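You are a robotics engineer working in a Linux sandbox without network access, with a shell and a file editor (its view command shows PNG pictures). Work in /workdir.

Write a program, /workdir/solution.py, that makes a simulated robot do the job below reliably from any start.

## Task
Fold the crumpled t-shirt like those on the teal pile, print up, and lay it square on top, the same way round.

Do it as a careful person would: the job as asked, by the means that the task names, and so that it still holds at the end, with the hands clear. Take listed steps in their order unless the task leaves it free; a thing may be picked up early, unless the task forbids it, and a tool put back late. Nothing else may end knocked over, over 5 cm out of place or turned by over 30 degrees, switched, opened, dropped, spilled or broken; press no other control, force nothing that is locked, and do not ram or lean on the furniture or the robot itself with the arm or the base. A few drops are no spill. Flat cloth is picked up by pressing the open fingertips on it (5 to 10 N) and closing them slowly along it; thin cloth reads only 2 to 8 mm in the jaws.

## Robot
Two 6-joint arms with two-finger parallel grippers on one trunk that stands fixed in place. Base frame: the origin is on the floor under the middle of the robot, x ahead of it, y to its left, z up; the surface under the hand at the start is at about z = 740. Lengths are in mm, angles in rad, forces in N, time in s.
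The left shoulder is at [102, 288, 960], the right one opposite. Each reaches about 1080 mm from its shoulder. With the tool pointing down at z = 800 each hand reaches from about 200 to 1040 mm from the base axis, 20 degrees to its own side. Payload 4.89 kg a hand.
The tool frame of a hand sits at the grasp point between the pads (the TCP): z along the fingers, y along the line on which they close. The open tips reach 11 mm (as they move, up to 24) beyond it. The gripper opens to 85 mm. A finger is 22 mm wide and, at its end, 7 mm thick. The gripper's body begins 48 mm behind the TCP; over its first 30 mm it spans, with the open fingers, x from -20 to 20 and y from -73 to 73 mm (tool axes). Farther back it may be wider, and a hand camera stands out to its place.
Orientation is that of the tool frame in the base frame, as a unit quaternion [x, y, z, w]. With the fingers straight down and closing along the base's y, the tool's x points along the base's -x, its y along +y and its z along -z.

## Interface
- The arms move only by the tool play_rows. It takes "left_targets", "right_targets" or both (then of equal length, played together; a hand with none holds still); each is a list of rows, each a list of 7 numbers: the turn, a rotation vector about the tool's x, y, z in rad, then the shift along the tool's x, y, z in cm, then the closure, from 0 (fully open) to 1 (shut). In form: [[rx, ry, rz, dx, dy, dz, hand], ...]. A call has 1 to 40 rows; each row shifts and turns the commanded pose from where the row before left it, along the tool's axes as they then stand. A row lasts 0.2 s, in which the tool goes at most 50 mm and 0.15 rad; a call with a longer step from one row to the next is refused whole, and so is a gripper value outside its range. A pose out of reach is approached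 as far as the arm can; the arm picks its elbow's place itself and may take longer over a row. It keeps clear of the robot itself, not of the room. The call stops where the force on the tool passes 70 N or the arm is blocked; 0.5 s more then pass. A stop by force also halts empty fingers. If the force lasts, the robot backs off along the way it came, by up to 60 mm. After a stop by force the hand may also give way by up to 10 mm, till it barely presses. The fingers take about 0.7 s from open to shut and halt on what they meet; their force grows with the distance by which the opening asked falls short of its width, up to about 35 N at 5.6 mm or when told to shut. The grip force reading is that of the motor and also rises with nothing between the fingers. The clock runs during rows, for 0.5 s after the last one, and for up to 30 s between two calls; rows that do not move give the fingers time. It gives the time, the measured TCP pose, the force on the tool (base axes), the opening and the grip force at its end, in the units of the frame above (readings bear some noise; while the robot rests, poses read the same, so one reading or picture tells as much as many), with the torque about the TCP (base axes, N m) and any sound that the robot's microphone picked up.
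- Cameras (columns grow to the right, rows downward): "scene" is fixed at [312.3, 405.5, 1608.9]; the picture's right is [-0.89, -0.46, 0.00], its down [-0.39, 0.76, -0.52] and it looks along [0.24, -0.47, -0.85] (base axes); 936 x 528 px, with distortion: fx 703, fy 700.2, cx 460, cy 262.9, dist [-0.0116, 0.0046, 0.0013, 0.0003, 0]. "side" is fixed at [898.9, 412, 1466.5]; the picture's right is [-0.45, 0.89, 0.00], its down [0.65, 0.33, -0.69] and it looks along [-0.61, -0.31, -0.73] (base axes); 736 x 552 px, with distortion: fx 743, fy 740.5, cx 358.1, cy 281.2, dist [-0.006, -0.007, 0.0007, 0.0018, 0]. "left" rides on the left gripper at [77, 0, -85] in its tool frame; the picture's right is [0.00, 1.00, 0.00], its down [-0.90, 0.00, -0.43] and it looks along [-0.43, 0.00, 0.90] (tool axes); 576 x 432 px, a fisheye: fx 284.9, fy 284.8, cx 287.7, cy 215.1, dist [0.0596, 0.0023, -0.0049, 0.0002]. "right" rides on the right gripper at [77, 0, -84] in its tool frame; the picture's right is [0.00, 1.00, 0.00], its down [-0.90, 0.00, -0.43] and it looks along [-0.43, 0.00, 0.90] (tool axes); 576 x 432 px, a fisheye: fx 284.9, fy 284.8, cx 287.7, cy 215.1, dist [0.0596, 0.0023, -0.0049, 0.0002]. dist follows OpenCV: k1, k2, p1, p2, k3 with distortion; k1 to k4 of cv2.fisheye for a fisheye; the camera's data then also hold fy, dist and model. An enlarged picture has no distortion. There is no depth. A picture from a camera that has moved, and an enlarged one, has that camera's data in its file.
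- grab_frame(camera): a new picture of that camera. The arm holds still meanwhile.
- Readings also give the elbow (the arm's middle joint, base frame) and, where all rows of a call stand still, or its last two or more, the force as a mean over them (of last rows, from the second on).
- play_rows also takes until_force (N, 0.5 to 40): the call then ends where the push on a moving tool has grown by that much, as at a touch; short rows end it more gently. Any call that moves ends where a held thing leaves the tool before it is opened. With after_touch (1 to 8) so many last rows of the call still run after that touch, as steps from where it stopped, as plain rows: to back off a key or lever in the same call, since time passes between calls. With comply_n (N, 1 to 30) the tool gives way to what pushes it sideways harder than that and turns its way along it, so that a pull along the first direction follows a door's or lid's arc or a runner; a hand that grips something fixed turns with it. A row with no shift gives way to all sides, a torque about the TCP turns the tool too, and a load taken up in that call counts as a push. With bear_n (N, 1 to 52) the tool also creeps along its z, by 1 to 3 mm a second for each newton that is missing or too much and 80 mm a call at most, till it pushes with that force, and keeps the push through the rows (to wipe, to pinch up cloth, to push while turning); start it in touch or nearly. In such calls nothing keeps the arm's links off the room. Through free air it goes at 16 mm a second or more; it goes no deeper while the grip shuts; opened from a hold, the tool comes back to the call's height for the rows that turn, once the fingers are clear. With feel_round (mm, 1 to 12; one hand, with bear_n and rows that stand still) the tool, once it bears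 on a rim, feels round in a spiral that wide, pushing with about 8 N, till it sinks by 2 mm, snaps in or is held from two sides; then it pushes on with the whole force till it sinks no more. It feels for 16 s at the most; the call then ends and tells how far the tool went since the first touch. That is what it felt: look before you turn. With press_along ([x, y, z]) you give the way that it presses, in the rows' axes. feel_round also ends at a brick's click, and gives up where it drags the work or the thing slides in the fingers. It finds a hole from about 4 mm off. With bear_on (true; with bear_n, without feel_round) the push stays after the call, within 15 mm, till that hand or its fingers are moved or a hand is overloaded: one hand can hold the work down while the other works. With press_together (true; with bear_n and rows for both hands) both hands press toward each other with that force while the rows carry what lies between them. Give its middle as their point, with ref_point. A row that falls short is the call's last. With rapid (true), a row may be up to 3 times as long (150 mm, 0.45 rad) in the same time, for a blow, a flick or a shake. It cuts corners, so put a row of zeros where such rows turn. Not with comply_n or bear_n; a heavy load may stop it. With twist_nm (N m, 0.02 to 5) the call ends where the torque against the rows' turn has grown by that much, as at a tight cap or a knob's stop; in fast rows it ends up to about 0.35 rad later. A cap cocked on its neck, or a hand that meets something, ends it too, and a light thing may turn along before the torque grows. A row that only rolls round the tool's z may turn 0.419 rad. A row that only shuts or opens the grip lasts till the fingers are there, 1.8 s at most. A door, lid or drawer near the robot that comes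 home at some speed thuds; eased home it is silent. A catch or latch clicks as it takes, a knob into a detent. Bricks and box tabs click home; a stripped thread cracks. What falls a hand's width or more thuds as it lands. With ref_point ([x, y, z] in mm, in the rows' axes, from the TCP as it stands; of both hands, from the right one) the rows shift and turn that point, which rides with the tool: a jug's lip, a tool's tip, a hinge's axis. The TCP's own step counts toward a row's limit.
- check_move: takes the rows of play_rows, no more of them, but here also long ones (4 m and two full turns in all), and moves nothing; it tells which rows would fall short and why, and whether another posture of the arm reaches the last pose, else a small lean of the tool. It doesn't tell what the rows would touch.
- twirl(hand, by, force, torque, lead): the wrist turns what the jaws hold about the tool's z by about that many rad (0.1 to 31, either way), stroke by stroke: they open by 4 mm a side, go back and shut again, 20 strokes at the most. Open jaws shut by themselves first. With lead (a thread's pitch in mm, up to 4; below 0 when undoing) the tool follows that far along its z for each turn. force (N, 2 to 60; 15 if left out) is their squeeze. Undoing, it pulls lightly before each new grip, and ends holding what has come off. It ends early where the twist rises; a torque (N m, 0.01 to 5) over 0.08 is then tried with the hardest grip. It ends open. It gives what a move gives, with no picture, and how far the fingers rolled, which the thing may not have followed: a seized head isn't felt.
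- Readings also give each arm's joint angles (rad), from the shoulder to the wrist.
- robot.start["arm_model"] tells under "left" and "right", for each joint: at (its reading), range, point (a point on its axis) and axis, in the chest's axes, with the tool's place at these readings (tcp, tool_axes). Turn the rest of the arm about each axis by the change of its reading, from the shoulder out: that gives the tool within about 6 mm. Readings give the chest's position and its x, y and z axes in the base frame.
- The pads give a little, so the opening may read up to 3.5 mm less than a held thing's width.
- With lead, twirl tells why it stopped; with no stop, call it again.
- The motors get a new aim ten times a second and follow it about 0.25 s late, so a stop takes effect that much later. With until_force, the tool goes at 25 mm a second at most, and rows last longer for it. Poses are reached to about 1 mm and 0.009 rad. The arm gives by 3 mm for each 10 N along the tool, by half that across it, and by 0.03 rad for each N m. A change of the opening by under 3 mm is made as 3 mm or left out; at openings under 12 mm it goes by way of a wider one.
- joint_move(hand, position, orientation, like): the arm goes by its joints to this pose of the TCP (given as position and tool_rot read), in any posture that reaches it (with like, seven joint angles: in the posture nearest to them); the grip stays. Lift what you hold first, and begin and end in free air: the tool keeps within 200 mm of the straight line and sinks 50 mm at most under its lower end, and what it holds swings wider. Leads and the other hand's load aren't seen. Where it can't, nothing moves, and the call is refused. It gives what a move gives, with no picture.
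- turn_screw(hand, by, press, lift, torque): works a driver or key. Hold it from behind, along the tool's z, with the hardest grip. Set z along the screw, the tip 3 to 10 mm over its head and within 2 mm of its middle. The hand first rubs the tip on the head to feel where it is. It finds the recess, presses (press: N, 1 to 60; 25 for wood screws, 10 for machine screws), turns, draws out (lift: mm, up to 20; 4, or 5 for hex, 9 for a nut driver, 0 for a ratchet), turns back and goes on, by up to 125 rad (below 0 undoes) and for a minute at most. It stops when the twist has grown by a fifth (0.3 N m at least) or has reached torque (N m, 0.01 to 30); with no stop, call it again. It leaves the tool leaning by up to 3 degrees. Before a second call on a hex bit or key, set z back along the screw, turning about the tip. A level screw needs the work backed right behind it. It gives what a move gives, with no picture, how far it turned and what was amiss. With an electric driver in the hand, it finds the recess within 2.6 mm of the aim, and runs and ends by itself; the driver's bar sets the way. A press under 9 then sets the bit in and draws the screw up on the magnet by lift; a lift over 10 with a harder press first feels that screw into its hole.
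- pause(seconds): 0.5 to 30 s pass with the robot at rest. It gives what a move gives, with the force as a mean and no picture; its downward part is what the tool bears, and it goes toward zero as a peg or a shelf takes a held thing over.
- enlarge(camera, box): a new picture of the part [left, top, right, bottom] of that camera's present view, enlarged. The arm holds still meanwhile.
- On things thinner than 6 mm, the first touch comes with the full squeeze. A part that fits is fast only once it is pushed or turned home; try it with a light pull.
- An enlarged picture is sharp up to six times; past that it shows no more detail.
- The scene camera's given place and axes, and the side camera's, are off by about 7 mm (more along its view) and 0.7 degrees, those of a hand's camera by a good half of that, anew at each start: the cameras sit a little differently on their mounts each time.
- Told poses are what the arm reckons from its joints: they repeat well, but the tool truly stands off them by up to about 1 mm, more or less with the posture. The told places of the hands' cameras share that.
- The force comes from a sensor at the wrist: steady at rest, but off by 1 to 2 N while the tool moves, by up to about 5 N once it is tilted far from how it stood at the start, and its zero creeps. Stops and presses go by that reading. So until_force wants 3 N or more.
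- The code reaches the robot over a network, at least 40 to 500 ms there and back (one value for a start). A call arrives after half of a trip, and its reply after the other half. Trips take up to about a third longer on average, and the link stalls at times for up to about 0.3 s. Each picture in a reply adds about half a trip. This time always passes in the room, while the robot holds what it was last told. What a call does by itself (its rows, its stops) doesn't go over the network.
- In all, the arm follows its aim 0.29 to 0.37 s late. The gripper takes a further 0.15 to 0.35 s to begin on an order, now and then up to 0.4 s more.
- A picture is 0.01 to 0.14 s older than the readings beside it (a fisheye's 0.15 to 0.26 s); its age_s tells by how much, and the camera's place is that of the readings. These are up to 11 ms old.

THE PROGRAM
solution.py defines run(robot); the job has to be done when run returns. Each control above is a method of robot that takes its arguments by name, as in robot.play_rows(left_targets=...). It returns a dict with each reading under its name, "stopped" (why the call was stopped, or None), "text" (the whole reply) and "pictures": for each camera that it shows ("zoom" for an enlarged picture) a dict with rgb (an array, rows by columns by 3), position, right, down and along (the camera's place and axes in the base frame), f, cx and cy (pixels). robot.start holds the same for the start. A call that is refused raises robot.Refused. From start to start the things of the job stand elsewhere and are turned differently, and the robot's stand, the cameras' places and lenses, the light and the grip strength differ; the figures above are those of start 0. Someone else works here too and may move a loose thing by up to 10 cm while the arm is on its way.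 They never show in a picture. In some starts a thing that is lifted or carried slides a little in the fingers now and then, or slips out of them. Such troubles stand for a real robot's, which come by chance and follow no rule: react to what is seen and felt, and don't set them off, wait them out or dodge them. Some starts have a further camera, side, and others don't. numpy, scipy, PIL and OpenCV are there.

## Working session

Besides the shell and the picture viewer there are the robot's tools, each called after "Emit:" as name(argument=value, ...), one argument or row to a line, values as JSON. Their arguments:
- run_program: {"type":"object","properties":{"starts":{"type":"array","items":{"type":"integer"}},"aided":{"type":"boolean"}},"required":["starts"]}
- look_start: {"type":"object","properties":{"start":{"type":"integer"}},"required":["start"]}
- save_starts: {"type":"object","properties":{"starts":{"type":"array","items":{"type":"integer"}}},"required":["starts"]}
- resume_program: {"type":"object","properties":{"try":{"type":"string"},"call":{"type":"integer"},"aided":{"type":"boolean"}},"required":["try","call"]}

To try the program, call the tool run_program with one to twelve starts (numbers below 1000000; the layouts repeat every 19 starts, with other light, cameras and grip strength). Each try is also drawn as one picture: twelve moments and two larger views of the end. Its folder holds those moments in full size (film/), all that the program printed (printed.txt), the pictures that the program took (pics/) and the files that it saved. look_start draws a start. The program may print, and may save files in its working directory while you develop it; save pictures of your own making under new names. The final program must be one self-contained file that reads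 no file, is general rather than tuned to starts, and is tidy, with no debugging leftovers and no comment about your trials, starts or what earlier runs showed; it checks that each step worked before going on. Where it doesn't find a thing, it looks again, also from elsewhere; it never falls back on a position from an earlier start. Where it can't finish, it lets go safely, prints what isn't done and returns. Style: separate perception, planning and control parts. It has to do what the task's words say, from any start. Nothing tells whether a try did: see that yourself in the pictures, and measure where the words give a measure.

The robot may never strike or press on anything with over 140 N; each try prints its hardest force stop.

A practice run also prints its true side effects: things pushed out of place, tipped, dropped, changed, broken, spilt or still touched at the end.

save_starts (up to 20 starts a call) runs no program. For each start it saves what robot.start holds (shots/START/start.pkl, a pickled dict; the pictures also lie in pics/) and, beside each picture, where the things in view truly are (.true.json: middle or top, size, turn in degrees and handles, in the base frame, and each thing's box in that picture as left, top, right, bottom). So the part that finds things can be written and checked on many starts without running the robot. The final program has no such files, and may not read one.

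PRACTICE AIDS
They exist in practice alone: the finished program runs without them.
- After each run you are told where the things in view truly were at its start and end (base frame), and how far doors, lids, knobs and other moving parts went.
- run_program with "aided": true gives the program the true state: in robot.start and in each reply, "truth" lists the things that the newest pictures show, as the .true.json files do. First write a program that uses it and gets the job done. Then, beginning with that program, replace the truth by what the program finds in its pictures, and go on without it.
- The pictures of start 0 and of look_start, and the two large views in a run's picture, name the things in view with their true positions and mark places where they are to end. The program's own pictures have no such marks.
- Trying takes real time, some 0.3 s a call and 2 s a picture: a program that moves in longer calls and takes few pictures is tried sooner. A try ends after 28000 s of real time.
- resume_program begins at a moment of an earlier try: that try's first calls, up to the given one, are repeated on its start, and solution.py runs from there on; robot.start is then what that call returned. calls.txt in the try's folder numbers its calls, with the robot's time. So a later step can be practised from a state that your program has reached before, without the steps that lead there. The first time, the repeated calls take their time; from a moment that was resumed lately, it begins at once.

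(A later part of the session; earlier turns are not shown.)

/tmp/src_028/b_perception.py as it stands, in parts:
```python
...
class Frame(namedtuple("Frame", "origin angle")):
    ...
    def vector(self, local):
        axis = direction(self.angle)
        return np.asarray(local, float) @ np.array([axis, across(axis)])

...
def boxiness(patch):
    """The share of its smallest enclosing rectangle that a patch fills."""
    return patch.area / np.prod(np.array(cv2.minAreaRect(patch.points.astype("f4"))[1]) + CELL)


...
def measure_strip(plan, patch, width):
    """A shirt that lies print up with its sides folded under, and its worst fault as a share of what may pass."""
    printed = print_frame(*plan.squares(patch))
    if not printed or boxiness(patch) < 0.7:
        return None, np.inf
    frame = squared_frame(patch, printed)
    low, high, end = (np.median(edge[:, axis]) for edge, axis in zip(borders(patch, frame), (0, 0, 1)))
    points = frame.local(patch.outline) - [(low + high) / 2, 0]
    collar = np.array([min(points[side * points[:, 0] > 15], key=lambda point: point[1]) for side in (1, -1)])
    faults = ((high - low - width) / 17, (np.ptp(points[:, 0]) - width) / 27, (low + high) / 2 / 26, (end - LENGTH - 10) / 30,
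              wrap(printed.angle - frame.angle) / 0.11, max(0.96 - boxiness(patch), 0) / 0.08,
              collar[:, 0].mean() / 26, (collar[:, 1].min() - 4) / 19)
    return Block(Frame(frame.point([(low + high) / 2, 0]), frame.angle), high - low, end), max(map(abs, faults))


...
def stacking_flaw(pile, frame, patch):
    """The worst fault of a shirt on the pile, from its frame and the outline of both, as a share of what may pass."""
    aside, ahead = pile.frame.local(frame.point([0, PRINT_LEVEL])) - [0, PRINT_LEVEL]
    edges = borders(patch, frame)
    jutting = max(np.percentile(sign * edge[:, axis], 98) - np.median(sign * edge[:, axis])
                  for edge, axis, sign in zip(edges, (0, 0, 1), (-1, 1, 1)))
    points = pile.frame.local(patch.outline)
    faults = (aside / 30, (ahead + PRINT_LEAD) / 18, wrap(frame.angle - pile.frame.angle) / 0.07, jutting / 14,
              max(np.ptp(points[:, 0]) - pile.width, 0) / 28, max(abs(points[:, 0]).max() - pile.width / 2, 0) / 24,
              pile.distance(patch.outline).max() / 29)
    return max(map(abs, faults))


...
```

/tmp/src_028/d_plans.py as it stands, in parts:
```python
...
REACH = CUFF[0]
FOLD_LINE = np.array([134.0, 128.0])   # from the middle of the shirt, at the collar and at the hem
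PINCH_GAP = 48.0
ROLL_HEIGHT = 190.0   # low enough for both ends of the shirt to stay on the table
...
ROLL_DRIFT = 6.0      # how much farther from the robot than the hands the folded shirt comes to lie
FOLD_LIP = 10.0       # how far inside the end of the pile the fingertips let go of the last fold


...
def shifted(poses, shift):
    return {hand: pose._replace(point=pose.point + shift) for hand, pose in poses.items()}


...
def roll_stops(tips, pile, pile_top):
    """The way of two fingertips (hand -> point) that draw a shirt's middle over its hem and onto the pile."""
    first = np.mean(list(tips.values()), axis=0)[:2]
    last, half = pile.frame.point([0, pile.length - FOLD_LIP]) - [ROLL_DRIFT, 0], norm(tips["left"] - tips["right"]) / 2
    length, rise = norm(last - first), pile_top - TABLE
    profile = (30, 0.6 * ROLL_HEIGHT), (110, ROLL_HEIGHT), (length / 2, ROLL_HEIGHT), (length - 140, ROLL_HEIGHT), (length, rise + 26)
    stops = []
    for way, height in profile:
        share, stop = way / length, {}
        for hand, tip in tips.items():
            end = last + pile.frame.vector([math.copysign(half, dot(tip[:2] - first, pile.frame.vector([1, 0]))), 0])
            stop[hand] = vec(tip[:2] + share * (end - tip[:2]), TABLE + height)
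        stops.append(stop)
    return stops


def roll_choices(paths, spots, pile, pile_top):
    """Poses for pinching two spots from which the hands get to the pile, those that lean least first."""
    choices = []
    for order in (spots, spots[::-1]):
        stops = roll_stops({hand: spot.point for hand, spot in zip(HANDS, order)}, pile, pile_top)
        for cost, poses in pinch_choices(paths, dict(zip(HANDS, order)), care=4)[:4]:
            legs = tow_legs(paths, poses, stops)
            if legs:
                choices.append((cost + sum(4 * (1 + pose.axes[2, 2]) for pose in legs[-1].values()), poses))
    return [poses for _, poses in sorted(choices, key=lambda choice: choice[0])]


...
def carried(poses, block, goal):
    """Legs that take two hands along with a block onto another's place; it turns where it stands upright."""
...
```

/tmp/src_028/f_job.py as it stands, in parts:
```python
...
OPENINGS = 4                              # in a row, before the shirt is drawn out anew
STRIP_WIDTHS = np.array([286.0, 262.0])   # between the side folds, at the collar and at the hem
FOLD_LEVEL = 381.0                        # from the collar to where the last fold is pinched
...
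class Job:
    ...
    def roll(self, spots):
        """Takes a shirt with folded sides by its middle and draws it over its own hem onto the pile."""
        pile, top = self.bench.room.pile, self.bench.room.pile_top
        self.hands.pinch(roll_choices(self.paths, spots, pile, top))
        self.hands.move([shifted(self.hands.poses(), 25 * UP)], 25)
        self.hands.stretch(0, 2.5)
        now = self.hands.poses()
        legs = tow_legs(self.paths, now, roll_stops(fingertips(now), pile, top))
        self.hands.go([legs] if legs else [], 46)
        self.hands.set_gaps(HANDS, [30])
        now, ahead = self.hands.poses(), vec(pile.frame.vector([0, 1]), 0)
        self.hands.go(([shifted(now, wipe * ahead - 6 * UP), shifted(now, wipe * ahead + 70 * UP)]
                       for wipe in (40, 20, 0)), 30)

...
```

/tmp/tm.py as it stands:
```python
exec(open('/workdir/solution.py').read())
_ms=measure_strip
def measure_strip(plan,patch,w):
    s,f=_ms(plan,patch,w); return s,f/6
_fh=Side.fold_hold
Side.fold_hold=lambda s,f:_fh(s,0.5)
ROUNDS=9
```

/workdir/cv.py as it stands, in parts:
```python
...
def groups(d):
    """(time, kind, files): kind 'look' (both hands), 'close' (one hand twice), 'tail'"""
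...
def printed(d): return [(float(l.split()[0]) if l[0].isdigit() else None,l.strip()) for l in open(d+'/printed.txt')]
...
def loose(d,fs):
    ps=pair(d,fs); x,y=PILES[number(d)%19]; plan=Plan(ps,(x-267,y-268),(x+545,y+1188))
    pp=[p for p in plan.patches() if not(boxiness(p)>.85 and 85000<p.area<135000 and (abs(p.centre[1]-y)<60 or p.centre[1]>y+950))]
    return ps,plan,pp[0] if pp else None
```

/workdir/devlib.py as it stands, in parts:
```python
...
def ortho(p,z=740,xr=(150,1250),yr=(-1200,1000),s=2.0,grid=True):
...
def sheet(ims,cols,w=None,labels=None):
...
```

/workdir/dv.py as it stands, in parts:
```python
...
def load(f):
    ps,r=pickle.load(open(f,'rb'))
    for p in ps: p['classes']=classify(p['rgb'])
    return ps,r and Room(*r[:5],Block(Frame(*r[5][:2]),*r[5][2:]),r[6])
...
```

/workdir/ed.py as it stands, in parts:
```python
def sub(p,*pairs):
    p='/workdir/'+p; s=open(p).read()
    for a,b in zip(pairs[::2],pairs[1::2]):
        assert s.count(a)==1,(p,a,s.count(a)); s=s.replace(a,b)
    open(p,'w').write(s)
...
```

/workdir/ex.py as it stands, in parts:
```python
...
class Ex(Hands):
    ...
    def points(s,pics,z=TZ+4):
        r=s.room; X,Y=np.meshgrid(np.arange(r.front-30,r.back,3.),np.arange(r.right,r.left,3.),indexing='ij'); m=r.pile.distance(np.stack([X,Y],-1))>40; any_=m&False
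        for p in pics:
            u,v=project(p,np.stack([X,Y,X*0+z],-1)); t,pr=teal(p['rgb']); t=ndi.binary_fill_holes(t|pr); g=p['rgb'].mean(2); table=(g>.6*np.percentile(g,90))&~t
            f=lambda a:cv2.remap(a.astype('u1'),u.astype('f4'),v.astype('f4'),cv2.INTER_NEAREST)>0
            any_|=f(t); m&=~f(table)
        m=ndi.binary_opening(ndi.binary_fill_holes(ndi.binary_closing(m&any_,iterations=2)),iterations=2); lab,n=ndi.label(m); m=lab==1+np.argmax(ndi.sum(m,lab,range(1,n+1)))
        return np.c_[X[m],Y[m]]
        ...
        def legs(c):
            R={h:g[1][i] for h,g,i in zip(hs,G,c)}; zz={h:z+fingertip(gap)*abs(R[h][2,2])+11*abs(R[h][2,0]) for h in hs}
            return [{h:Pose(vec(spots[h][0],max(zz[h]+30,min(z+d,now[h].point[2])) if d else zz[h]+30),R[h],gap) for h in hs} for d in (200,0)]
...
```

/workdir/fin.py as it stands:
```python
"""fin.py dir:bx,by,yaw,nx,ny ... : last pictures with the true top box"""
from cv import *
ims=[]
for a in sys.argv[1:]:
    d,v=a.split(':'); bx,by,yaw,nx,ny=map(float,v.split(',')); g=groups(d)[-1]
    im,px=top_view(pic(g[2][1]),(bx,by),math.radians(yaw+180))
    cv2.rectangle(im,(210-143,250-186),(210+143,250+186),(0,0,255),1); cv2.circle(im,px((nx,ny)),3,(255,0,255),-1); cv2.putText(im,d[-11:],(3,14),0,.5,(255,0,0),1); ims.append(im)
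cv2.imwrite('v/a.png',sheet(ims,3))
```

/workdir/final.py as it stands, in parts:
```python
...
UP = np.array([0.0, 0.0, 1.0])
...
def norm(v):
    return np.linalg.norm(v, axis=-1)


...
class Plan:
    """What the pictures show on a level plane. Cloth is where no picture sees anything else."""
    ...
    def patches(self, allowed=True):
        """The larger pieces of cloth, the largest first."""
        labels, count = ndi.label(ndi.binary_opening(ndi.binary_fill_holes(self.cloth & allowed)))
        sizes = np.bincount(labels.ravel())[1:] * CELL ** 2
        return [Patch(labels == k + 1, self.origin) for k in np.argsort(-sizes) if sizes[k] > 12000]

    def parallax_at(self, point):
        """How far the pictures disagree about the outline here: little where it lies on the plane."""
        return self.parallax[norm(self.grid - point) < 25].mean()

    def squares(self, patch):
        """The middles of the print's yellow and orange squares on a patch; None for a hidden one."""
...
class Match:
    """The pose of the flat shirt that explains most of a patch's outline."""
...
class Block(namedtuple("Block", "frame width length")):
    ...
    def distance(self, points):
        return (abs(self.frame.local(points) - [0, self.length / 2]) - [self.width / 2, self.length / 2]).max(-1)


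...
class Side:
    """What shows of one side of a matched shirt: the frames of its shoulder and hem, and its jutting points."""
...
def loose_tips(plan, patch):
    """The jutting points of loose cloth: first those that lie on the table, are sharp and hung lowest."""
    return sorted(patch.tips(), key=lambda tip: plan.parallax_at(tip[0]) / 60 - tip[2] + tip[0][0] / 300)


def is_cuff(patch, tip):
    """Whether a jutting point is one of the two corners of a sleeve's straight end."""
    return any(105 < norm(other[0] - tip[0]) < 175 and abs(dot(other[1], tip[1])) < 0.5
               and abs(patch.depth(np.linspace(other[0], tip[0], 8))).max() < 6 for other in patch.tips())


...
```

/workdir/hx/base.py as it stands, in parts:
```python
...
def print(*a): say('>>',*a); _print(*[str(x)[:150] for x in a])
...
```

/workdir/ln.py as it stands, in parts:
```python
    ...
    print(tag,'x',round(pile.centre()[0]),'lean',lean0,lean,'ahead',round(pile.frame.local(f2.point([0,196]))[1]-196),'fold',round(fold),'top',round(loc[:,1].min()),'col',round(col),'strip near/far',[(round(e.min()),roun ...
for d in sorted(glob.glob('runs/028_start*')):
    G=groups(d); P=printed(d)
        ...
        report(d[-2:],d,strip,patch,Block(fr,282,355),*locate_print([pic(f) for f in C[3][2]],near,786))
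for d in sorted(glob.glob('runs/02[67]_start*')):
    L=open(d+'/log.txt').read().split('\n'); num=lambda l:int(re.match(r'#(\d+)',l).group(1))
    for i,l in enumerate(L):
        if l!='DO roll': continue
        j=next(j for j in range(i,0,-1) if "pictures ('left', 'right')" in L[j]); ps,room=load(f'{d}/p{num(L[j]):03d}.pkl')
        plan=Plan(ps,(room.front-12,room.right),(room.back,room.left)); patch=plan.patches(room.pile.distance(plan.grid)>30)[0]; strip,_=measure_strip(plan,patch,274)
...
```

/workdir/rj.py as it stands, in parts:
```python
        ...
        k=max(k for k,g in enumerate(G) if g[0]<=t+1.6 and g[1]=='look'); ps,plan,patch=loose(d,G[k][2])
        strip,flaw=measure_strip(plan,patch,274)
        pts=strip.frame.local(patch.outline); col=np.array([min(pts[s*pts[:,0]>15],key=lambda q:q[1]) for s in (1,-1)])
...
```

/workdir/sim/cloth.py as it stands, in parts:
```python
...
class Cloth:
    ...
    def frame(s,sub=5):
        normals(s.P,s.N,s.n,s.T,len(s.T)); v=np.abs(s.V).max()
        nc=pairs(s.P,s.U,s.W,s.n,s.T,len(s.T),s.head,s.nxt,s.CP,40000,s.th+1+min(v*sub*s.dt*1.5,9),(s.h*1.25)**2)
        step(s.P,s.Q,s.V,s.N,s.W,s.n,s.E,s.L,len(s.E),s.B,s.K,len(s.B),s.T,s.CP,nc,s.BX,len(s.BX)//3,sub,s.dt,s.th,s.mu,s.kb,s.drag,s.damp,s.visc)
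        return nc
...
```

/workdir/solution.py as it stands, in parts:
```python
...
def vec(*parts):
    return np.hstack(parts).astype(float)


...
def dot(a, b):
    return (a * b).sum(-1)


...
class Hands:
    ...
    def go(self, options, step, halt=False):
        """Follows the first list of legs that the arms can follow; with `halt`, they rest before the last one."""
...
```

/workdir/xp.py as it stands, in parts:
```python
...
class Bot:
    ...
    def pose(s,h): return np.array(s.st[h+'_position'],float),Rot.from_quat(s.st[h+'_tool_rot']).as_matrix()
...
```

```bash
cd /workdir; export OMP_NUM_THREADS=1; cat lv.py; O=0 timeout 280 python3 lv.py runs/028_start63:660:1110 runs/028_start73:400:800; python3 -c "
from PIL import Image; print(Image.open('v/a.png').size)"
```

```text
"""lv.py dir[:t0:t1]... : looks of a clean run with the planner's reading"""
from cv import *
ims=[]; S=float(os.environ.get('S',4.6)); C=int(os.environ.get('C',10))
for d in sys.argv[1:]:
    d,*rg=d.split(':'); P=[p for p in printed(d) if p[0]]
    for t,k,fs in groups(d)[2:]:
        if k!='look' or rg and not float(rg[0])<=t<=float(rg[1]): continue
        ps,plan,p=loose(d,fs)
        if not p: continue
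        c=p.centre; xr=(c[0]-380,c[0]+380); yr=(c[1]-460,c[1]+460)
        im=ortho(ps[np.argmin([norm(q['position'][:2]-c) for q in ps])],744,xr,yr,2.,False); im=(255*np.clip(im/np.percentile(im,97),0,1)**.7).astype('u1'); im=cv2.resize(im,None,fx=2/S,fy=2/S,interpolation=cv2.INTER_AREA)
        do=next((l.split()[2][:4] for tt,l in P if abs(tt-t)<2.2),'')
        if do=='draw':
            m=Match(p,plan.squares(p)); sides=[Side(m,s) for s in (1,-1)] if m.quality>500 else []; sides.sort(key=lambda s:m.frame.vector([s.sign,0])[0])
            g=[('c',s.cuff) for s in sides if s.cuff]+[('h',s.corner) for s in sides if s.hem and s.corner]+[('n',s.neck) for s in sides if s.neck]+[('C' if is_cuff(p,q) else 'H',q) for q in loose_tips(plan,p)]
            q=g[0][1][0]; cv2.circle(im,(int((yr[1]-q[1])/S),int((xr[1]-q[0])/S)),3,(255,0,255),-1); do+=f' {g[0][0]} q{m.quality:.0f}'
        cv2.putText(im,f'{d[-2:]} {t:.0f} {do}',(3,12),0,.42,(255,0,0),1); ims.append(im)
cv2.imwrite(os.environ.get('O','v/a.png'),sheet(ims,min(C,len(ims))))
(1764, 1750)Traceback (most recent call last):
  File "/workdir/lv.py", line 18, in <module>
    cv2.imwrite(os.environ.get('O','v/a.png'),sheet(ims,min(C,len(ims))))
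    ~~~~~~~~~~~^^^^^^^^^^^^^^^^^^^^^^^^^^^^^^^^^^^^^^^^^^^^^^^^^^^^^^^^^^
cv2.error: OpenCV(4.12.0) /io/opencv/modules/imgcodecs/src/loadsave.cpp:1051: error: (-2:Unspecified error) could not find a writer for the specified extension in function 'imwrite_'
```

```bash
cd /workdir; export OMP_NUM_THREADS=1; C=8 timeout 280 python3 lv.py runs/028_start63:290:1110 runs/028_start73:400:800 runs/028_start68:0:230 && python3 -c "
from PIL import Image; print(Image.open('v/a.png').size)"
```

```text
(1600, 830)
```

View /workdir/v/a.png

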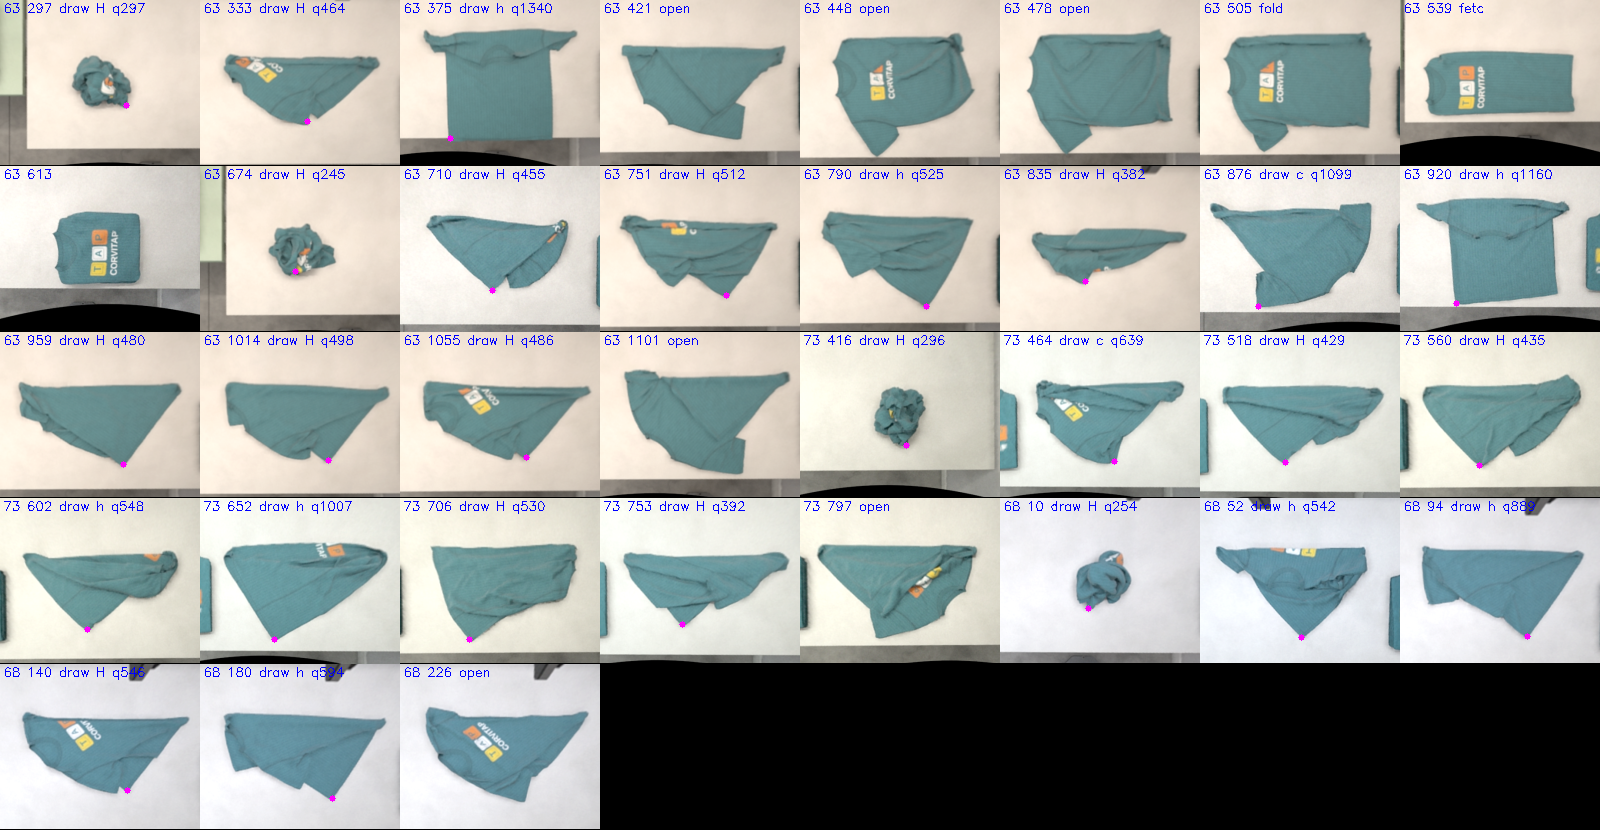

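```bash
cd /workdir; export OMP_NUM_THREADS=1; cat > cu.py <<'E'
from cv import *
ims=[]; S=4.0
def show(tag,ps,plan,p,nxt):
    m=Match(p,plan.squares(p)); sides=[Side(m,s) for s in (1,-1)] if m.quality>500 else []
    if any(s.cuff for s in sides): return
    cuffs=[q for q in loose_tips(plan,p) if is_cuff(p,q)]
    if not cuffs: print(tag,'no cuff'); return
    c=p.centre; xr=(c[0]-330,c[0]+330); yr=(c[1]-440,c[1]+440)
    im=ortho(ps[np.argmin([norm(q['position'][:2]-c) for q in ps])],744,xr,yr,2.,False); im=(255*np.clip(im/np.percentile(im,97),0,1)**.7).astype('u1'); im=cv2.resize(im,None,fx=2/S,fy=2/S,interpolation=cv2.INTER_AREA)
    for i,q in enumerate(cuffs):
        cv2.circle(im,(int((yr[1]-q[0][1])/S),int((xr[1]-q[0][0])/S)),3,(255,0,255) if i==0 else (0,160,255),-1)
    cv2.putText(im,f'{tag} A{p.area/1000:.0f} px{plan.parallax_at(cuffs[0][0]):.0f} s{cuffs[0][2]:.2f}',(3,12),0,.38,(255,0,0),1); ims.append(im)
for d in sorted(glob.glob('runs/028_start*')):
    P=[p for p in printed(d) if p[0]]
    for t,k,fs in groups(d)[2:]:
        if k!='look': continue
        do=next((l.split()[2][:4] for tt,l in P if abs(tt-t)<2.2),'')
        if do!='draw': continue
        ps,plan,p=loose(d,fs)
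        if p: show(f'{d[-2:]} {t:.0f}',ps,plan,p,0)
for d in sorted(glob.glob('runs/02[67]_start*')):
    L=open(d+'/log.txt').read().split('\n'); num=lambda l:int(re.match(r'#(\d+)',l).group(1))
    for i,l in enumerate(L):
        if not l.startswith('DO draw'): continue
        j=next(j for j in range(i,0,-1) if "pictures ('left', 'right')" in L[j]); ps,room=load(f'{d}/p{num(L[j]):03d}.pkl')
        plan=Plan(ps,(room.front-12,room.right),(room.back,room.left)); pp=plan.patches(room.pile.distance(plan.grid)>30)
        if pp: show(f'{d[-2:]} #{num(L[j])}',ps,plan,pp[0],0)
cv2.imwrite('v/a.png',sheet(ims,8))
E
timeout 500 python3 cu.py | tr '\n' ';'
```

```text
57 14 no cuff;60 13 no cuff;63 12 no cuff;63 52 no cuff;63 297 no cuff;63 333 no cuff;63 375 no cuff;63 710 no cuff;63 751 no cuff;63 790 no cuff;63 835 no cuff;63 920 no cuff;63 959 no cuff;63 1014 no cuff;63 1055 no cuff;64 13 no cuff;68 10 no cuff;68 52 no cuff;68 94 no cuff;68 140 no cuff;68 180 no cuff;68 401 no cuff;68 453 no cuff;73 416 no cuff;73 518 no cuff;73 560 no cuff;73 602 no cuff;73 652 no cuff;73 706 no cuff;73 753 no cuff;40 #13 no cuff;40 #31 no cuff;40 #68 no cuff;40 #86 no cuff;40 #174 no cuff;46 #13 no cuff;46 #118 no cuff;46 #170 no cuff;46 #188 no cuff;50 #13 no cuff;52 #13 no cuff;52 #38 no cuff;52 #57 no cuff;52 #75 no cuff;52 #162 no cuff;54 #13 no cuff;54 #46 no cuff;54 #167 no cuff;54 #185 no cuff;54 #267 no cuff;54 #347 no cuff;54 #384 no cuff;54 #429 no cuff;54 #447 no cuff;54 #569 no cuff;54 #588 no cuff;54 #606 no cuff;54 #624 no cuff;54 #660 no cuff;54 #678 no cuff;54 #696 no cuff;54 #714 no cuff;41 #13 no cuff;42 #13 no cuff;42 #50 no cuff;44 #31 no cuff;44 #98 no cuff;45 #27 no cuff;45 #64 no cuff;49 #13 no cuff;49 #139 no cuff;51 #13 no cuff;51 #67 no cuff;51 #117 no cuff;51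 #137 no cuff;
```

```bash
cd /workdir; export OMP_NUM_THREADS=1; python3 - <<'E'
from ed import *
sub('src/f_job.py','np.array([286.0, 262.0])','np.array([282.0, 250.0])',
'''        self.hands.go([legs] if legs else [], 46)
''','''        self.hands.go([stopping_short(legs, pile), legs] if legs else [], 46)
''')
sub('src/d_plans.py','np.array([134.0, 128.0])','np.array([136.0, 128.0])',
'''FOLD_LIP = 10.0       # how far inside the end of the pile the fingertips let go of the last fold
''','''FOLD_LIP = 7.0        # how far inside the end of the pile upright fingers let go of the last fold
FOLD_THROW = 48.0     # how far beyond leaning fingers that fold falls, for each radian of lean
''',
'''def roll_choices(paths, spots, pile, pile_top):''','''def stopping_short(legs, pile):
    """The same legs onto the pile, ending the sooner the more the fingers point along their way."""
    ahead = vec(pile.frame.vector([0, 1]), 0)
    lean = np.mean([dot(pose.axes[:, 2], ahead) for pose in legs[-1].values()])
    return legs[:-1] + [shifted(legs[-1], -FOLD_THROW * max(lean, 0) * ahead)]


def roll_choices(paths, spots, pile, pile_top):''')
sub('src/b_perception.py','(np.ptp(points[:, 0]) - width) / 27','(np.ptp(points[:, 0]) - width) / 34','max(0.96 - boxiness(patch), 0) / 0.08,','max(0.96 - boxiness(patch), 0) / 0.095,','pile.width, 0) / 28,','pile.width, 0) / 31,')
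E
python3 mk.py; grep -n "boxiness(patch), 0)" solution.py; awk '{ if (length($0)>130) print FILENAME": "FNR": "length($0) }' solution.py; timeout 280 python3 loc.py /tmp/tm.py q 0 6 2>&1 | tail -30; timeout 250 python3 ln.py 2>&1 | cut -c1-150
```

```text
415:              wrap(printed.angle - frame.angle) / 0.11, max(0.96 - boxiness(patch), 0) / 0.095,
solution.py: 901: 134
solution.py: 958: 134
0:0 real 70 sim 297 active 153 open 0.32  [] 
6:6 real 71 sim 303 active 162 open 0.45  [] 
57 x 553 lean [0.0, 0.0] [0.3, -0.15] ahead -16 fold 367 top -14 col 7 strip near/far [(-143, 142), (-143, 146), (-145, 143)]
60 x 525 lean [0.0, 0.0] [0.15, 0.0] ahead -13 fold 369 top -17 col 12 strip near/far [(-138, 133), (-135, 138), (-139, 137)]
63 x 576 lean [0.0, 0.0] [0.43, -0.15] ahead -7 fold 366 top -5 col 8 strip near/far [(-149, 145), (-142, 143), (-136, 131)]
63 x 575 lean [0.0, 0.0] [0.43, 0.0] ahead -7 fold 365 top -5 col 12 strip near/far [(-145, 138), (-138, 141), (-134, 127)]
63 x 568 lean [0.0, 0.0] [0.43, 0.0] ahead -7 fold 365 top -7 col 4 strip near/far [(-142, 139), (-141, 147), (-136, 130)]
64 x 679 lean [-0.0, -0.33] [0.15, -0.15] ahead -10 fold 369 top -16 col 19 strip near/far [(-136, 131), (-135, 137), (-133, 129)]
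68 x 534 lean [0.0, 0.0] [0.15, -0.15] ahead -26 fold 357 top -27 col 10 strip near/far [(-140, 133), (-135, 141), (-136, 129)]
73 x 657 lean [0.0, 0.0] [0.01, 0.44] ahead 3 fold 367 top 6 col 11 strip near/far [(-138, 139), (-136, 137), (-134, 135)]
73 x 658 lean [0.0, 0.0] [0.01, 0.44] ahead 2 fold 369 top 7 col 12 strip near/far [(-136, 138), (-136, 135), (-132, 130)]
40 x 540 lean [-0.0, 0.0] [0.3, 0.0] ahead -14 fold 368 top -24 col 8 strip near/far [(-135, 129), (-132, 134), (-138, 132)]
46 x 629 lean [-0.0, 0.0] [0.55, 0.0] ahead -5 fold 372 top -4 col 16 strip near/far [(-135, 132), (-138, 138), (-142, 145)]
50 x 532 lean [0.0, -0.0] [0.3, -0.0] ahead -20 fold 365 top -30 col 9 strip near/far [(-139, 134), (-138, 145), (-138, 130)]
52 x 544 lean [0.01, 0.0] [0.01, 0.15] ahead -20 fold 362 top -23 col 17 strip near/far [(-125, 127), (-136, 137), (-131, 136)]
54 x 639 lean [0.0, 0.0] [0.01, 0.44] ahead 0 fold 369 top -13 col 4 strip near/far [(-133, 129), (-133, 134), (-137, 132)]
54 x 646 lean [-0.0, 0.0] [0.01, 0.44] ahead 8 fold 375 top 10 col 28 strip near/far [(-130, 129), (-133, 135), (-137, 133)]
54 x 636 lean [-0.0, 0.0] [0.0, 0.43] ahead -4 fold 368 top -9 col 2 strip near/far [(-131, 128), (-130, 132), (-131, 126)]
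41 x 549 lean [-0.0, 0.0] [0.16, 0.01] ahead -8 fold 372 top -13 col 8 strip near/far [(-143, 136), (-138, 143), (-140, 132)]
49 x 530 lean [0.0, 0.0] [0.15, -0.15] ahead -24 fold 356 top -21 col 11 strip near/far [(-141, 139), (-140, 141), (-140, 137)]
```

```bash
cd /workdir; sed -n '901p;958p' solution.py; ls runs | cut -d_ -f1 | uniq -c | tr '\n' ' '; nproc; for r in $(ls runs | cut -d_ -f1 | uniq -c | awk '$1>6{print $2}'); do for d in runs/${r}_*; do echo $d $(stat -c %y $d/calls.txt | cut -c12-19) $(ls -tr $d/pics | head -1 | xargs -I{} stat -c %y $d/pics/{} | cut -c12-19) $(tail -1 $d/calls.txt | cut -c1-20); done; done | head -60
```

```text
    profile = (30, 0.6 * ROLL_HEIGHT), (110, ROLL_HEIGHT), (length / 2, ROLL_HEIGHT), (length - 140, ROLL_HEIGHT), (length, rise + 26)
        yield [shifted(near, 100 * UP), shifted(near, 65 * UP), near, held, *carried(held, pile, goal), last, shifted(last, 100 * UP)]
      1 002       6 003      12 004       3 005      12 006       1 007       3 008       3 009       1 010       1 011       1 012       1 013       1 014       1 015       1 016       1 017       1 018       1 019       3 020       6 021      12 022       5 023       1 024       1 025       5 026       6 027       6 028 2
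runs/004_start0 00:00:00 00:00:00 12 27.2 s enlarge
runs/004_start1 00:00:00 00:00:00 19 32.3 s grab_frame
runs/004_start10 00:00:00 00:00:00 38 62.7 s enlarge
runs/004_start14 00:00:00 00:00:00 12 21.3 s enlarge
runs/004_start2 00:00:00 00:00:00 21 40.2 s grab_frame
runs/004_start3 00:00:00 00:00:00 11 17.5 s enlarge
runs/004_start4 00:00:00 00:00:00 38 43.1 s enlarge
runs/004_start5 00:00:00 00:00:00 11 15.5 s enlarge
runs/004_start6 00:00:00 00:00:00 38 66.2 s enlarge
runs/004_start7 00:00:00 00:00:00 19 26.1 s grab_frame
runs/004_start8 00:00:00 00:00:00 12 26.1 s enlarge
runs/004_start9 00:00:00 00:00:00 19 26.9 s grab_frame
runs/006_start0 00:00:00 00:00:00 13 11.8 s grab_frame
runs/006_start1 00:00:00 00:00:00 13 14.8 s grab_frame
runs/006_start11 00:00:00 00:00:00 13 12.7 s grab_frame
runs/006_start12 00:00:00 00:00:00 13 12.0 s grab_frame
runs/006_start13 00:00:00 00:00:00 13 13.2 s grab_frame
runs/006_start14 00:00:00 00:00:00 13 12.2 s grab_frame
runs/006_start15 00:00:00 00:00:00 13 14.2 s grab_frame
runs/006_start16 00:00:00 00:00:00 13 14.2 s grab_frame
runs/006_start17 00:00:00 00:00:00 13 17.7 s grab_frame
runs/006_start18 00:00:00 00:00:00 13 11.0 s grab_frame
runs/006_start3 00:00:00 00:00:00 13 15.1 s grab_frame
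runs/006_start7 00:00:00 00:00:00 41 38.2 s grab_frame
runs/022_start20 00:00:00 00:00:00 51 119.0 s play_rows
runs/022_start21 00:00:00 00:00:00 40 81.7 s play_rows
runs/022_start22 00:00:00 00:00:00 66 127.3 s play_rows
runs/022_start24 00:00:00 00:00:00 51 114.4 s play_rows
runs/022_start25 00:00:00 00:00:00 48 96.9 s play_rows
runs/022_start27 00:00:00 00:00:00 40 77.4 s play_rows
runs/022_start28 00:00:00 00:00:00 51 95.5 s play_rows
runs/022_start30 00:00:00 00:00:00 58 113.0 s play_rows
runs/022_start31 00:00:00 00:00:00 52 111.0 s play_rows
runs/022_start32 00:00:00 00:00:00 64 136.9 s play_rows
runs/022_start33 00:00:00 00:00:00 54 116.8 s play_rows
runs/022_start35 00:00:00 00:00:00 44 85.8 s play_rows
```

```bash
cd /workdir; export OMP_NUM_THREADS=1; python3 - <<'E'
from ed import *
sub('src/d_plans.py','FOLD_LIP = 7.0 ','FOLD_LIP = 8.0 ',
'''    profile = (30, 0.6 * ROLL_HEIGHT), (110, ROLL_HEIGHT), (length / 2, ROLL_HEIGHT), (length - 140, ROLL_HEIGHT), (length, rise + 26)
''','''    level = [(way, ROLL_HEIGHT) for way in (110, length / 2, length - 140)]
''','''    for way, height in profile:''','''    for way, height in [(30, 0.6 * ROLL_HEIGHT), *level, (length, rise + 26)]:''',
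'''        yield [shifted(near, 100 * UP), shifted(near, 65 * UP), near, held, *carried(held, pile, goal), last, shifted(last, 100 * UP)]
''','''        yield [shifted(near, 100 * UP), shifted(near, 65 * UP), near, held,
               *carried(held, pile, goal), last, shifted(last, 100 * UP)]
''')
E
python3 mk.py; timeout 280 python3 loc.py /tmp/tm.py q 14 12 2>&1 | tail; rm -rf /tmp/src_029; cp -r src /tmp/src_029; diff <(cat /tmp/src_028/*.py) <(cat src/*.py)
```

```text
12:12 real 73 sim 300 active 150 open 0.26  [] 
14:14 real 92 sim 355 active 191 open 0.24  [] 
412,413c412,413
<     faults = ((high - low - width) / 17, (np.ptp(points[:, 0]) - width) / 27, (low + high) / 2 / 26, (end - LENGTH - 10) / 30,
<               wrap(printed.angle - frame.angle) / 0.11, max(0.96 - boxiness(patch), 0) / 0.08,
---
>     faults = ((high - low - width) / 17, (np.ptp(points[:, 0]) - width) / 34, (low + high) / 2 / 26, (end - LENGTH - 10) / 30,
>               wrap(printed.angle - frame.angle) / 0.11, max(0.96 - boxiness(patch), 0) / 0.095,
447c447
<               max(np.ptp(points[:, 0]) - pile.width, 0) / 28, max(abs(points[:, 0]).max() - pile.width / 2, 0) / 24,
---
>               max(np.ptp(points[:, 0]) - pile.width, 0) / 31, max(abs(points[:, 0]).max() - pile.width / 2, 0) / 24,
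642c642
< FOLD_LINE = np.array([134.0, 128.0])   # from the middle of the shirt, at the collar and at the hem
---
> FOLD_LINE = np.array([136.0, 128.0])   # from the middle of the shirt, at the collar and at the hem
647c647,648
< FOLD_LIP = 10.0       # how far inside the end of the pile the fingertips let go of the last fold
---
> FOLD_LIP = 8.0        # how far inside the end of the pile upright fingers let go of the last fold
> FOLD_THROW = 48.0     # how far beyond leaning fingers that fold falls, for each radian of lean
894c895
<     profile = (30, 0.6 * ROLL_HEIGHT), (110, ROLL_HEIGHT), (length / 2, ROLL_HEIGHT), (length - 140, ROLL_HEIGHT), (length, rise + 26)
---
>     level = [(way, ROLL_HEIGHT) for way in (110, length / 2, length - 140)]
896c897
<     for way, height in profile:
---
>     for way, height in [(30, 0.6 * ROLL_HEIGHT), *level, (length, rise + 26)]:
904a906,912
> def stopping_short(legs, pile):
>     """The same legs onto the pile, ending the sooner the more the fingers point along their way."""
>     ahead = vec(pile.frame.vector([0, 1]), 0)
>     lean = np.mean([dot(pose.axes[:, 2], ahead) for pose in legs[-1].values()])
>     return legs[:-1] + [shifted(legs[-1], -FOLD_THROW * max(lean, 0) * ahead)]
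> 
> 
944c952,953
<         yield [shifted(near, 100 * UP), shifted(near, 65 * UP), near, held, *carried(held, pile, goal), last, shifted(last, 100 * UP)]
---
>         yield [shifted(near, 100 * UP), shifted(near, 65 * UP), near, held,
>                *carried(held, pile, goal), last, shifted(last, 100 * UP)]
1132c1141
< STRIP_WIDTHS = np.array([286.0, 262.0])   # between the side folds, at the collar and at the hem
---
> STRIP_WIDTHS = np.array([282.0, 250.0])   # between the side folds, at the collar and at the hem
1455c1464
<         self.hands.go([legs] if legs else [], 46)
---
>         self.hands.go([stopping_short(legs, pile), legs] if legs else [], 46)
```

Emit:
run_program(
  starts=[71,69,65,58,70,59],
)

```text
start 71: the program ran to its end; ended at 630 s after 294 calls; force stops 0; side effects: none; picture: runs/029_start71/film.png
truly, at the start (base frame, mm): teal t-shirt middle [559.0, -394.0, 781.0], its own corners (two of the hem, then the upper outer ends) [[430.0, -334.0, 742.0], [562.0, -375.0, 741.0], [465.0, -460.0, 743.0], [500.0, -307.0, 741.0]], the middle of its top edge [697.0, -419.0, 749.0], 13% lying open
truly, at the end (base frame, mm): teal t-shirt middle [527.0, -923.0, 791.0], its own corners (two of the hem, then the upper outer ends) [[636.0, -900.0, 788.0], [653.0, -976.0, 785.0], [597.0, -871.0, 793.0], [587.0, -969.0, 790.0]], the middle of its top edge [721.0, -911.0, 781.0], 29% lying open; folded teal t-shirt middle [554.0, -930.0, 769.0], turned -89.0 degrees; folded teal t-shirt middle [568.0, -921.0, 749.0], turned -90.0 degrees
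13 s: drawing the shirt out.
79 s: opening the shirt out.
116 s: opening the shirt out.
145 s: drawing the shirt out.
200 s: drawing the shirt out.
251 s: drawing the shirt out.
Trying again: a move was stopped: stopped in row 9 (left hand): the held thing left the tool; the commanded pose is now the measured one.
279 s: drawing the shirt out.
328 s: drawing the shirt out.
376 s: opening the shirt out.
409 s: opening the shirt out.
438 s: opening the shirt out.
470 s: folding the sides under.
508 s: fetching the pile and folding the shirt onto it.
588 s: putting the pile back.
630 s: done.

start 69: the program ran to its end; ended at 235 s after 126 calls; force stops 0; side effects: none; picture: runs/029_start69/film.png
truly, at the start (base frame, mm): teal t-shirt middle [535.0, -89.0, 781.0], its own corners (two of the hem, then the upper outer ends) [[395.0, -59.0, 742.0], [533.0, -70.0, 741.0], [457.0, -174.0, 743.0], [458.0, -17.0, 741.0]], the middle of its top edge [675.0, -84.0, 749.0], 13% lying open
truly, at the end (base frame, mm): teal t-shirt middle [426.0, -604.0, 790.0], its own corners (two of the hem, then the upper outer ends) [[540.0, -536.0, 788.0], [549.0, -656.0, 788.0], [492.0, -564.0, 786.0], [495.0, -651.0, 793.0]], the middle of its top edge [617.0, -597.0, 781.0], 31% lying open; folded teal t-shirt middle [445.0, -615.0, 769.0], turned -91.0 degrees; folded teal t-shirt middle [463.0, -615.0, 749.0], turned -91.0 degrees
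14 s: drawing the shirt out.
53 s: opening the shirt out.
89 s: opening the shirt out.
111 s: folding the sides under.
135 s: fetching the pile and folding the shirt onto it.
201 s: putting the pile back.
235 s: done.

start 65: the program ran to its end; ended at 242 s after 121 calls; force stops 0; side effects: none; picture: runs/029_start65/film.png
truly, at the start (base frame, mm): teal t-shirt middle [764.0, 43.0, 781.0], its own corners (two of the hem, then the upper outer ends) [[657.0, 137.0, 742.0], [772.0, 59.0, 741.0], [655.0, 6.0, 743.0], [732.0, 143.0, 741.0]], the middle of its top edge [889.0, -21.0, 749.0], 13% lying open; folded teal t-shirt middle [702.0, -474.0, 769.0], turned -89.0 degrees; folded teal t-shirt middle [719.0, -469.0, 749.0], turned -91.0 degrees
truly, at the end (base frame, mm): teal t-shirt middle [694.0, -485.0, 791.0], its own corners (two of the hem, then the upper outer ends) [[822.0, -388.0, 781.0], [789.0, -504.0, 788.0], [788.0, -443.0, 785.0], [753.0, -552.0, 796.0]], the middle of its top edge [889.0, -494.0, 772.0], 31% lying open; folded teal t-shirt middle [696.0, -472.0, 769.0], turned -90.0 degrees; folded teal t-shirt middle [709.0, -472.0, 749.0], turned -90.0 degrees
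10 s: drawing the shirt out.
47 s: opening the shirt out.
77 s: opening the shirt out.
103 s: folding the sides under.
136 s: fetching the pile and folding the shirt onto it.
209 s: putting the pile back.
242 s: done.

start 58: the program ran to its end; ended at 708 s after 302 calls; force stops 0; side effects: none; picture: runs/029_start58/film.png
truly, at the start (base frame, mm): teal t-shirt middle [724.0, 4.0, 781.0], its own corners (two of the hem, then the upper outer ends) [[583.0, 25.0, 742.0], [721.0, 22.0, 741.0], [652.0, -86.0, 743.0], [643.0, 71.0, 741.0]], the middle of its top edge [864.0, 18.0, 749.0], 13% lying open; folded teal t-shirt middle [652.0, -624.0, 769.0], turned -89.0 degrees; folded teal t-shirt middle [669.0, -619.0, 749.0], turned -91.0 degrees
truly, at the end (base frame, mm): teal t-shirt middle [628.0, -612.0, 790.0], its own corners (two of the hem, then the upper outer ends) [[754.0, -554.0, 783.0], [744.0, -664.0, 789.0], [711.0, -567.0, 784.0], [695.0, -671.0, 797.0]], the middle of its top edge [822.0, -614.0, 781.0], 30% lying open; folded teal t-shirt middle [655.0, -615.0, 769.0], turned -91.0 degrees; folded teal t-shirt middle [668.0, -614.0, 749.0], turned -90.0 degrees
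14 s: drawing the shirt out.
68 s: opening the shirt out.
92 s: opening the shirt out.
118 s: folding the sides under.
153 s: fetching the pile and folding the shirt onto it.
Trying again: the shirt does not lie square on the pile.
317 s: drawing the shirt out.
362 s: drawing the shirt out.
410 s: drawing the shirt out.
456 s: drawing the shirt out.
502 s: opening the shirt out.
526 s: opening the shirt out.
549 s: folding the sides under.
586 s: fetching the pile and folding the shirt onto it.
669 s: putting the pile back.
707 s: done.

start 70: the program ran to its end; ended at 896 s after 410 calls; force stops 0; side effects: none; picture: runs/029_start70/film.png
truly, at the start (base frame, mm): teal t-shirt middle [623.0, 32.0, 781.0], its own corners (two of the hem, then the upper outer ends) [[483.0, 58.0, 742.0], [621.0, 50.0, 741.0], [548.0, -55.0, 743.0], [544.0, 101.0, 741.0]], the middle of its top edge [763.0, 42.0, 749.0], 13% lying open; folded teal t-shirt middle [502.0, -574.0, 769.0], turned -89.0 degrees; folded teal t-shirt middle [519.0, -569.0, 749.0], turned -91.0 degrees
truly, at the end (base frame, mm): teal t-shirt middle [479.0, -583.0, 791.0], its own corners (two of the hem, then the upper outer ends) [[583.0, -506.0, 788.0], [590.0, -639.0, 788.0], [538.0, -525.0, 788.0], [566.0, -621.0, 793.0]], the middle of its top edge [676.0, -597.0, 781.0], 32% lying open; folded teal t-shirt middle [491.0, -578.0, 769.0], turned -92.0 degrees; folded teal t-shirt middle [504.0, -581.0, 749.0], turned -91.0 degrees
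10 s: drawing the shirt out.
49 s: opening the shirt out.
78 s: opening the shirt out.
105 s: folding the sides under.
133 s: fetching the pile and folding the shirt onto it.
Trying again: the hands cannot get there.
268 s: drawing the shirt out.
Trying again: the right hand fell short.
277 s: drawing the shirt out.
321 s: drawing the shirt out.
367 s: drawing the shirt out.
436 s: drawing the shirt out.
486 s: drawing the shirt out.
535 s: drawing the shirt out.
595 s: drawing the shirt out.
632 s: opening the shirt out.
659 s: drawing the shirt out.
708 s: opening the shirt out.
739 s: opening the shirt out.
767 s: folding the sides under.
795 s: fetching the pile and folding the shirt onto it.
862 s: putting the pile back.
896 s: done.

start 59: the program ran to its end; ended at 762 s after 367 calls; force stops 0; side effects: none; picture: runs/029_start59/film.png
truly, at the start (base frame, mm): teal t-shirt middle [582.0, 185.0, 781.0], its own corners (two of the hem, then the upper outer ends) [[457.0, 255.0, 742.0], [586.0, 203.0, 741.0], [483.0, 127.0, 743.0], [529.0, 276.0, 741.0]], the middle of its top edge [718.0, 149.0, 749.0], 13% lying open
truly, at the end (base frame, mm): teal t-shirt middle [491.0, -325.0, 790.0], its own corners (two of the hem, then the upper outer ends) [[613.0, -260.0, 783.0], [590.0, -356.0, 789.0], [559.0, -267.0, 786.0], [562.0, -374.0, 796.0]], the middle of its top edge [691.0, -331.0, 774.0], 31% lying open; folded teal t-shirt middle [500.0, -319.0, 769.0], turned -90.0 degrees; folded teal t-shirt middle [517.0, -320.0, 749.0], turned -90.0 degrees
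12 s: drawing the shirt out.
47 s: drawing the shirt out.
89 s: drawing the shirt out.
129 s: opening the shirt out.
160 s: opening the shirt out.
188 s: folding the sides under.
219 s: fetching the pile and folding the shirt onto it.
Trying again: the shirt does not lie square on the pile.
348 s: drawing the shirt out.
383 s: drawing the shirt out.
431 s: drawing the shirt out.
473 s: opening the shirt out.
498 s: drawing the shirt out.
549 s: opening the shirt out.
582 s: opening the shirt out.
616 s: opening the shirt out.
636 s: folding the sides under.
670 s: fetching the pile and folding the shirt onto it.
733 s: putting the pile back.
762 s: done.
```

```bash
cd /workdir; export OMP_NUM_THREADS=1; python3 fin.py runs/029_start71:554,-930,-89,721,-911 runs/029_start69:445,-615,-91,617,-597 runs/029_start65:696,-472,-90,889,-494 runs/029_start58:655,-615,-91,822,-614 runs/029_start70:491,-578,-92,676,-597 runs/029_start59:500,-319,-90,691,-331 && cp v/a.png v/fin29.png; sed -i 's/measure_strip(plan,patch,274)/measure_strip(plan,patch,266)/' rj.py; ALL=1 timeout 400 python3 rj.py runs/029_start{58,59,65,69,71}
```

```text
029_start58 153.0 REJ strip w 275 l 681 off 14 collar [30. 20.] 20 | flaw 1.09 print [ 23. -12.] ang 0.0 box [-145.  -19.] [167. 361.] jut [5, 6, 3]
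029_start58 586.0 ok  strip w 273 l 686 off 10 collar [31. 23.] 23 | flaw 0.61 print [ 16. -12.] ang 0.002 box [-139.  -18.] [156. 369.] jut [3, 3, 6]
029_start59 219.0 REJ strip w 256 l 673 off 1 collar [-18.  14.] 8 | flaw 1.13 print [  1. -36.] ang 0.025 box [-137.  -19.] [147. 348.] jut [3, 4, 2]
029_start59 670.0 ok  strip w 257 l 674 off -6 collar [-12.   9.] 6 | flaw 0.41 print [ -5. -23.] ang 0.007 box [-144.  -11.] [138. 361.] jut [5, 3, 4]
029_start65 136.0 ok  strip w 263 l 684 off 8 collar [17. 16.] 12 | flaw 1.05 print [ -5. -33.] ang -0.055 box [-166.  -29.] [142. 359.] jut [4, 10, 1]
029_start69 135.0 ok  strip w 270 l 681 off 6 collar [ 8. 17.] 16 | flaw 0.84 print [12. -6.] ang 0.057 box [-145.  -21.] [161. 368.] jut [5, 6, 3]
029_start71 508.0 ok  strip w 266 l 687 off 1 collar [6. 4.] 1 | flaw 23.6 print [-43. -18.] ang -1.652 box [-380.   38.] [117. 325.] jut [4, 7, 2]
```

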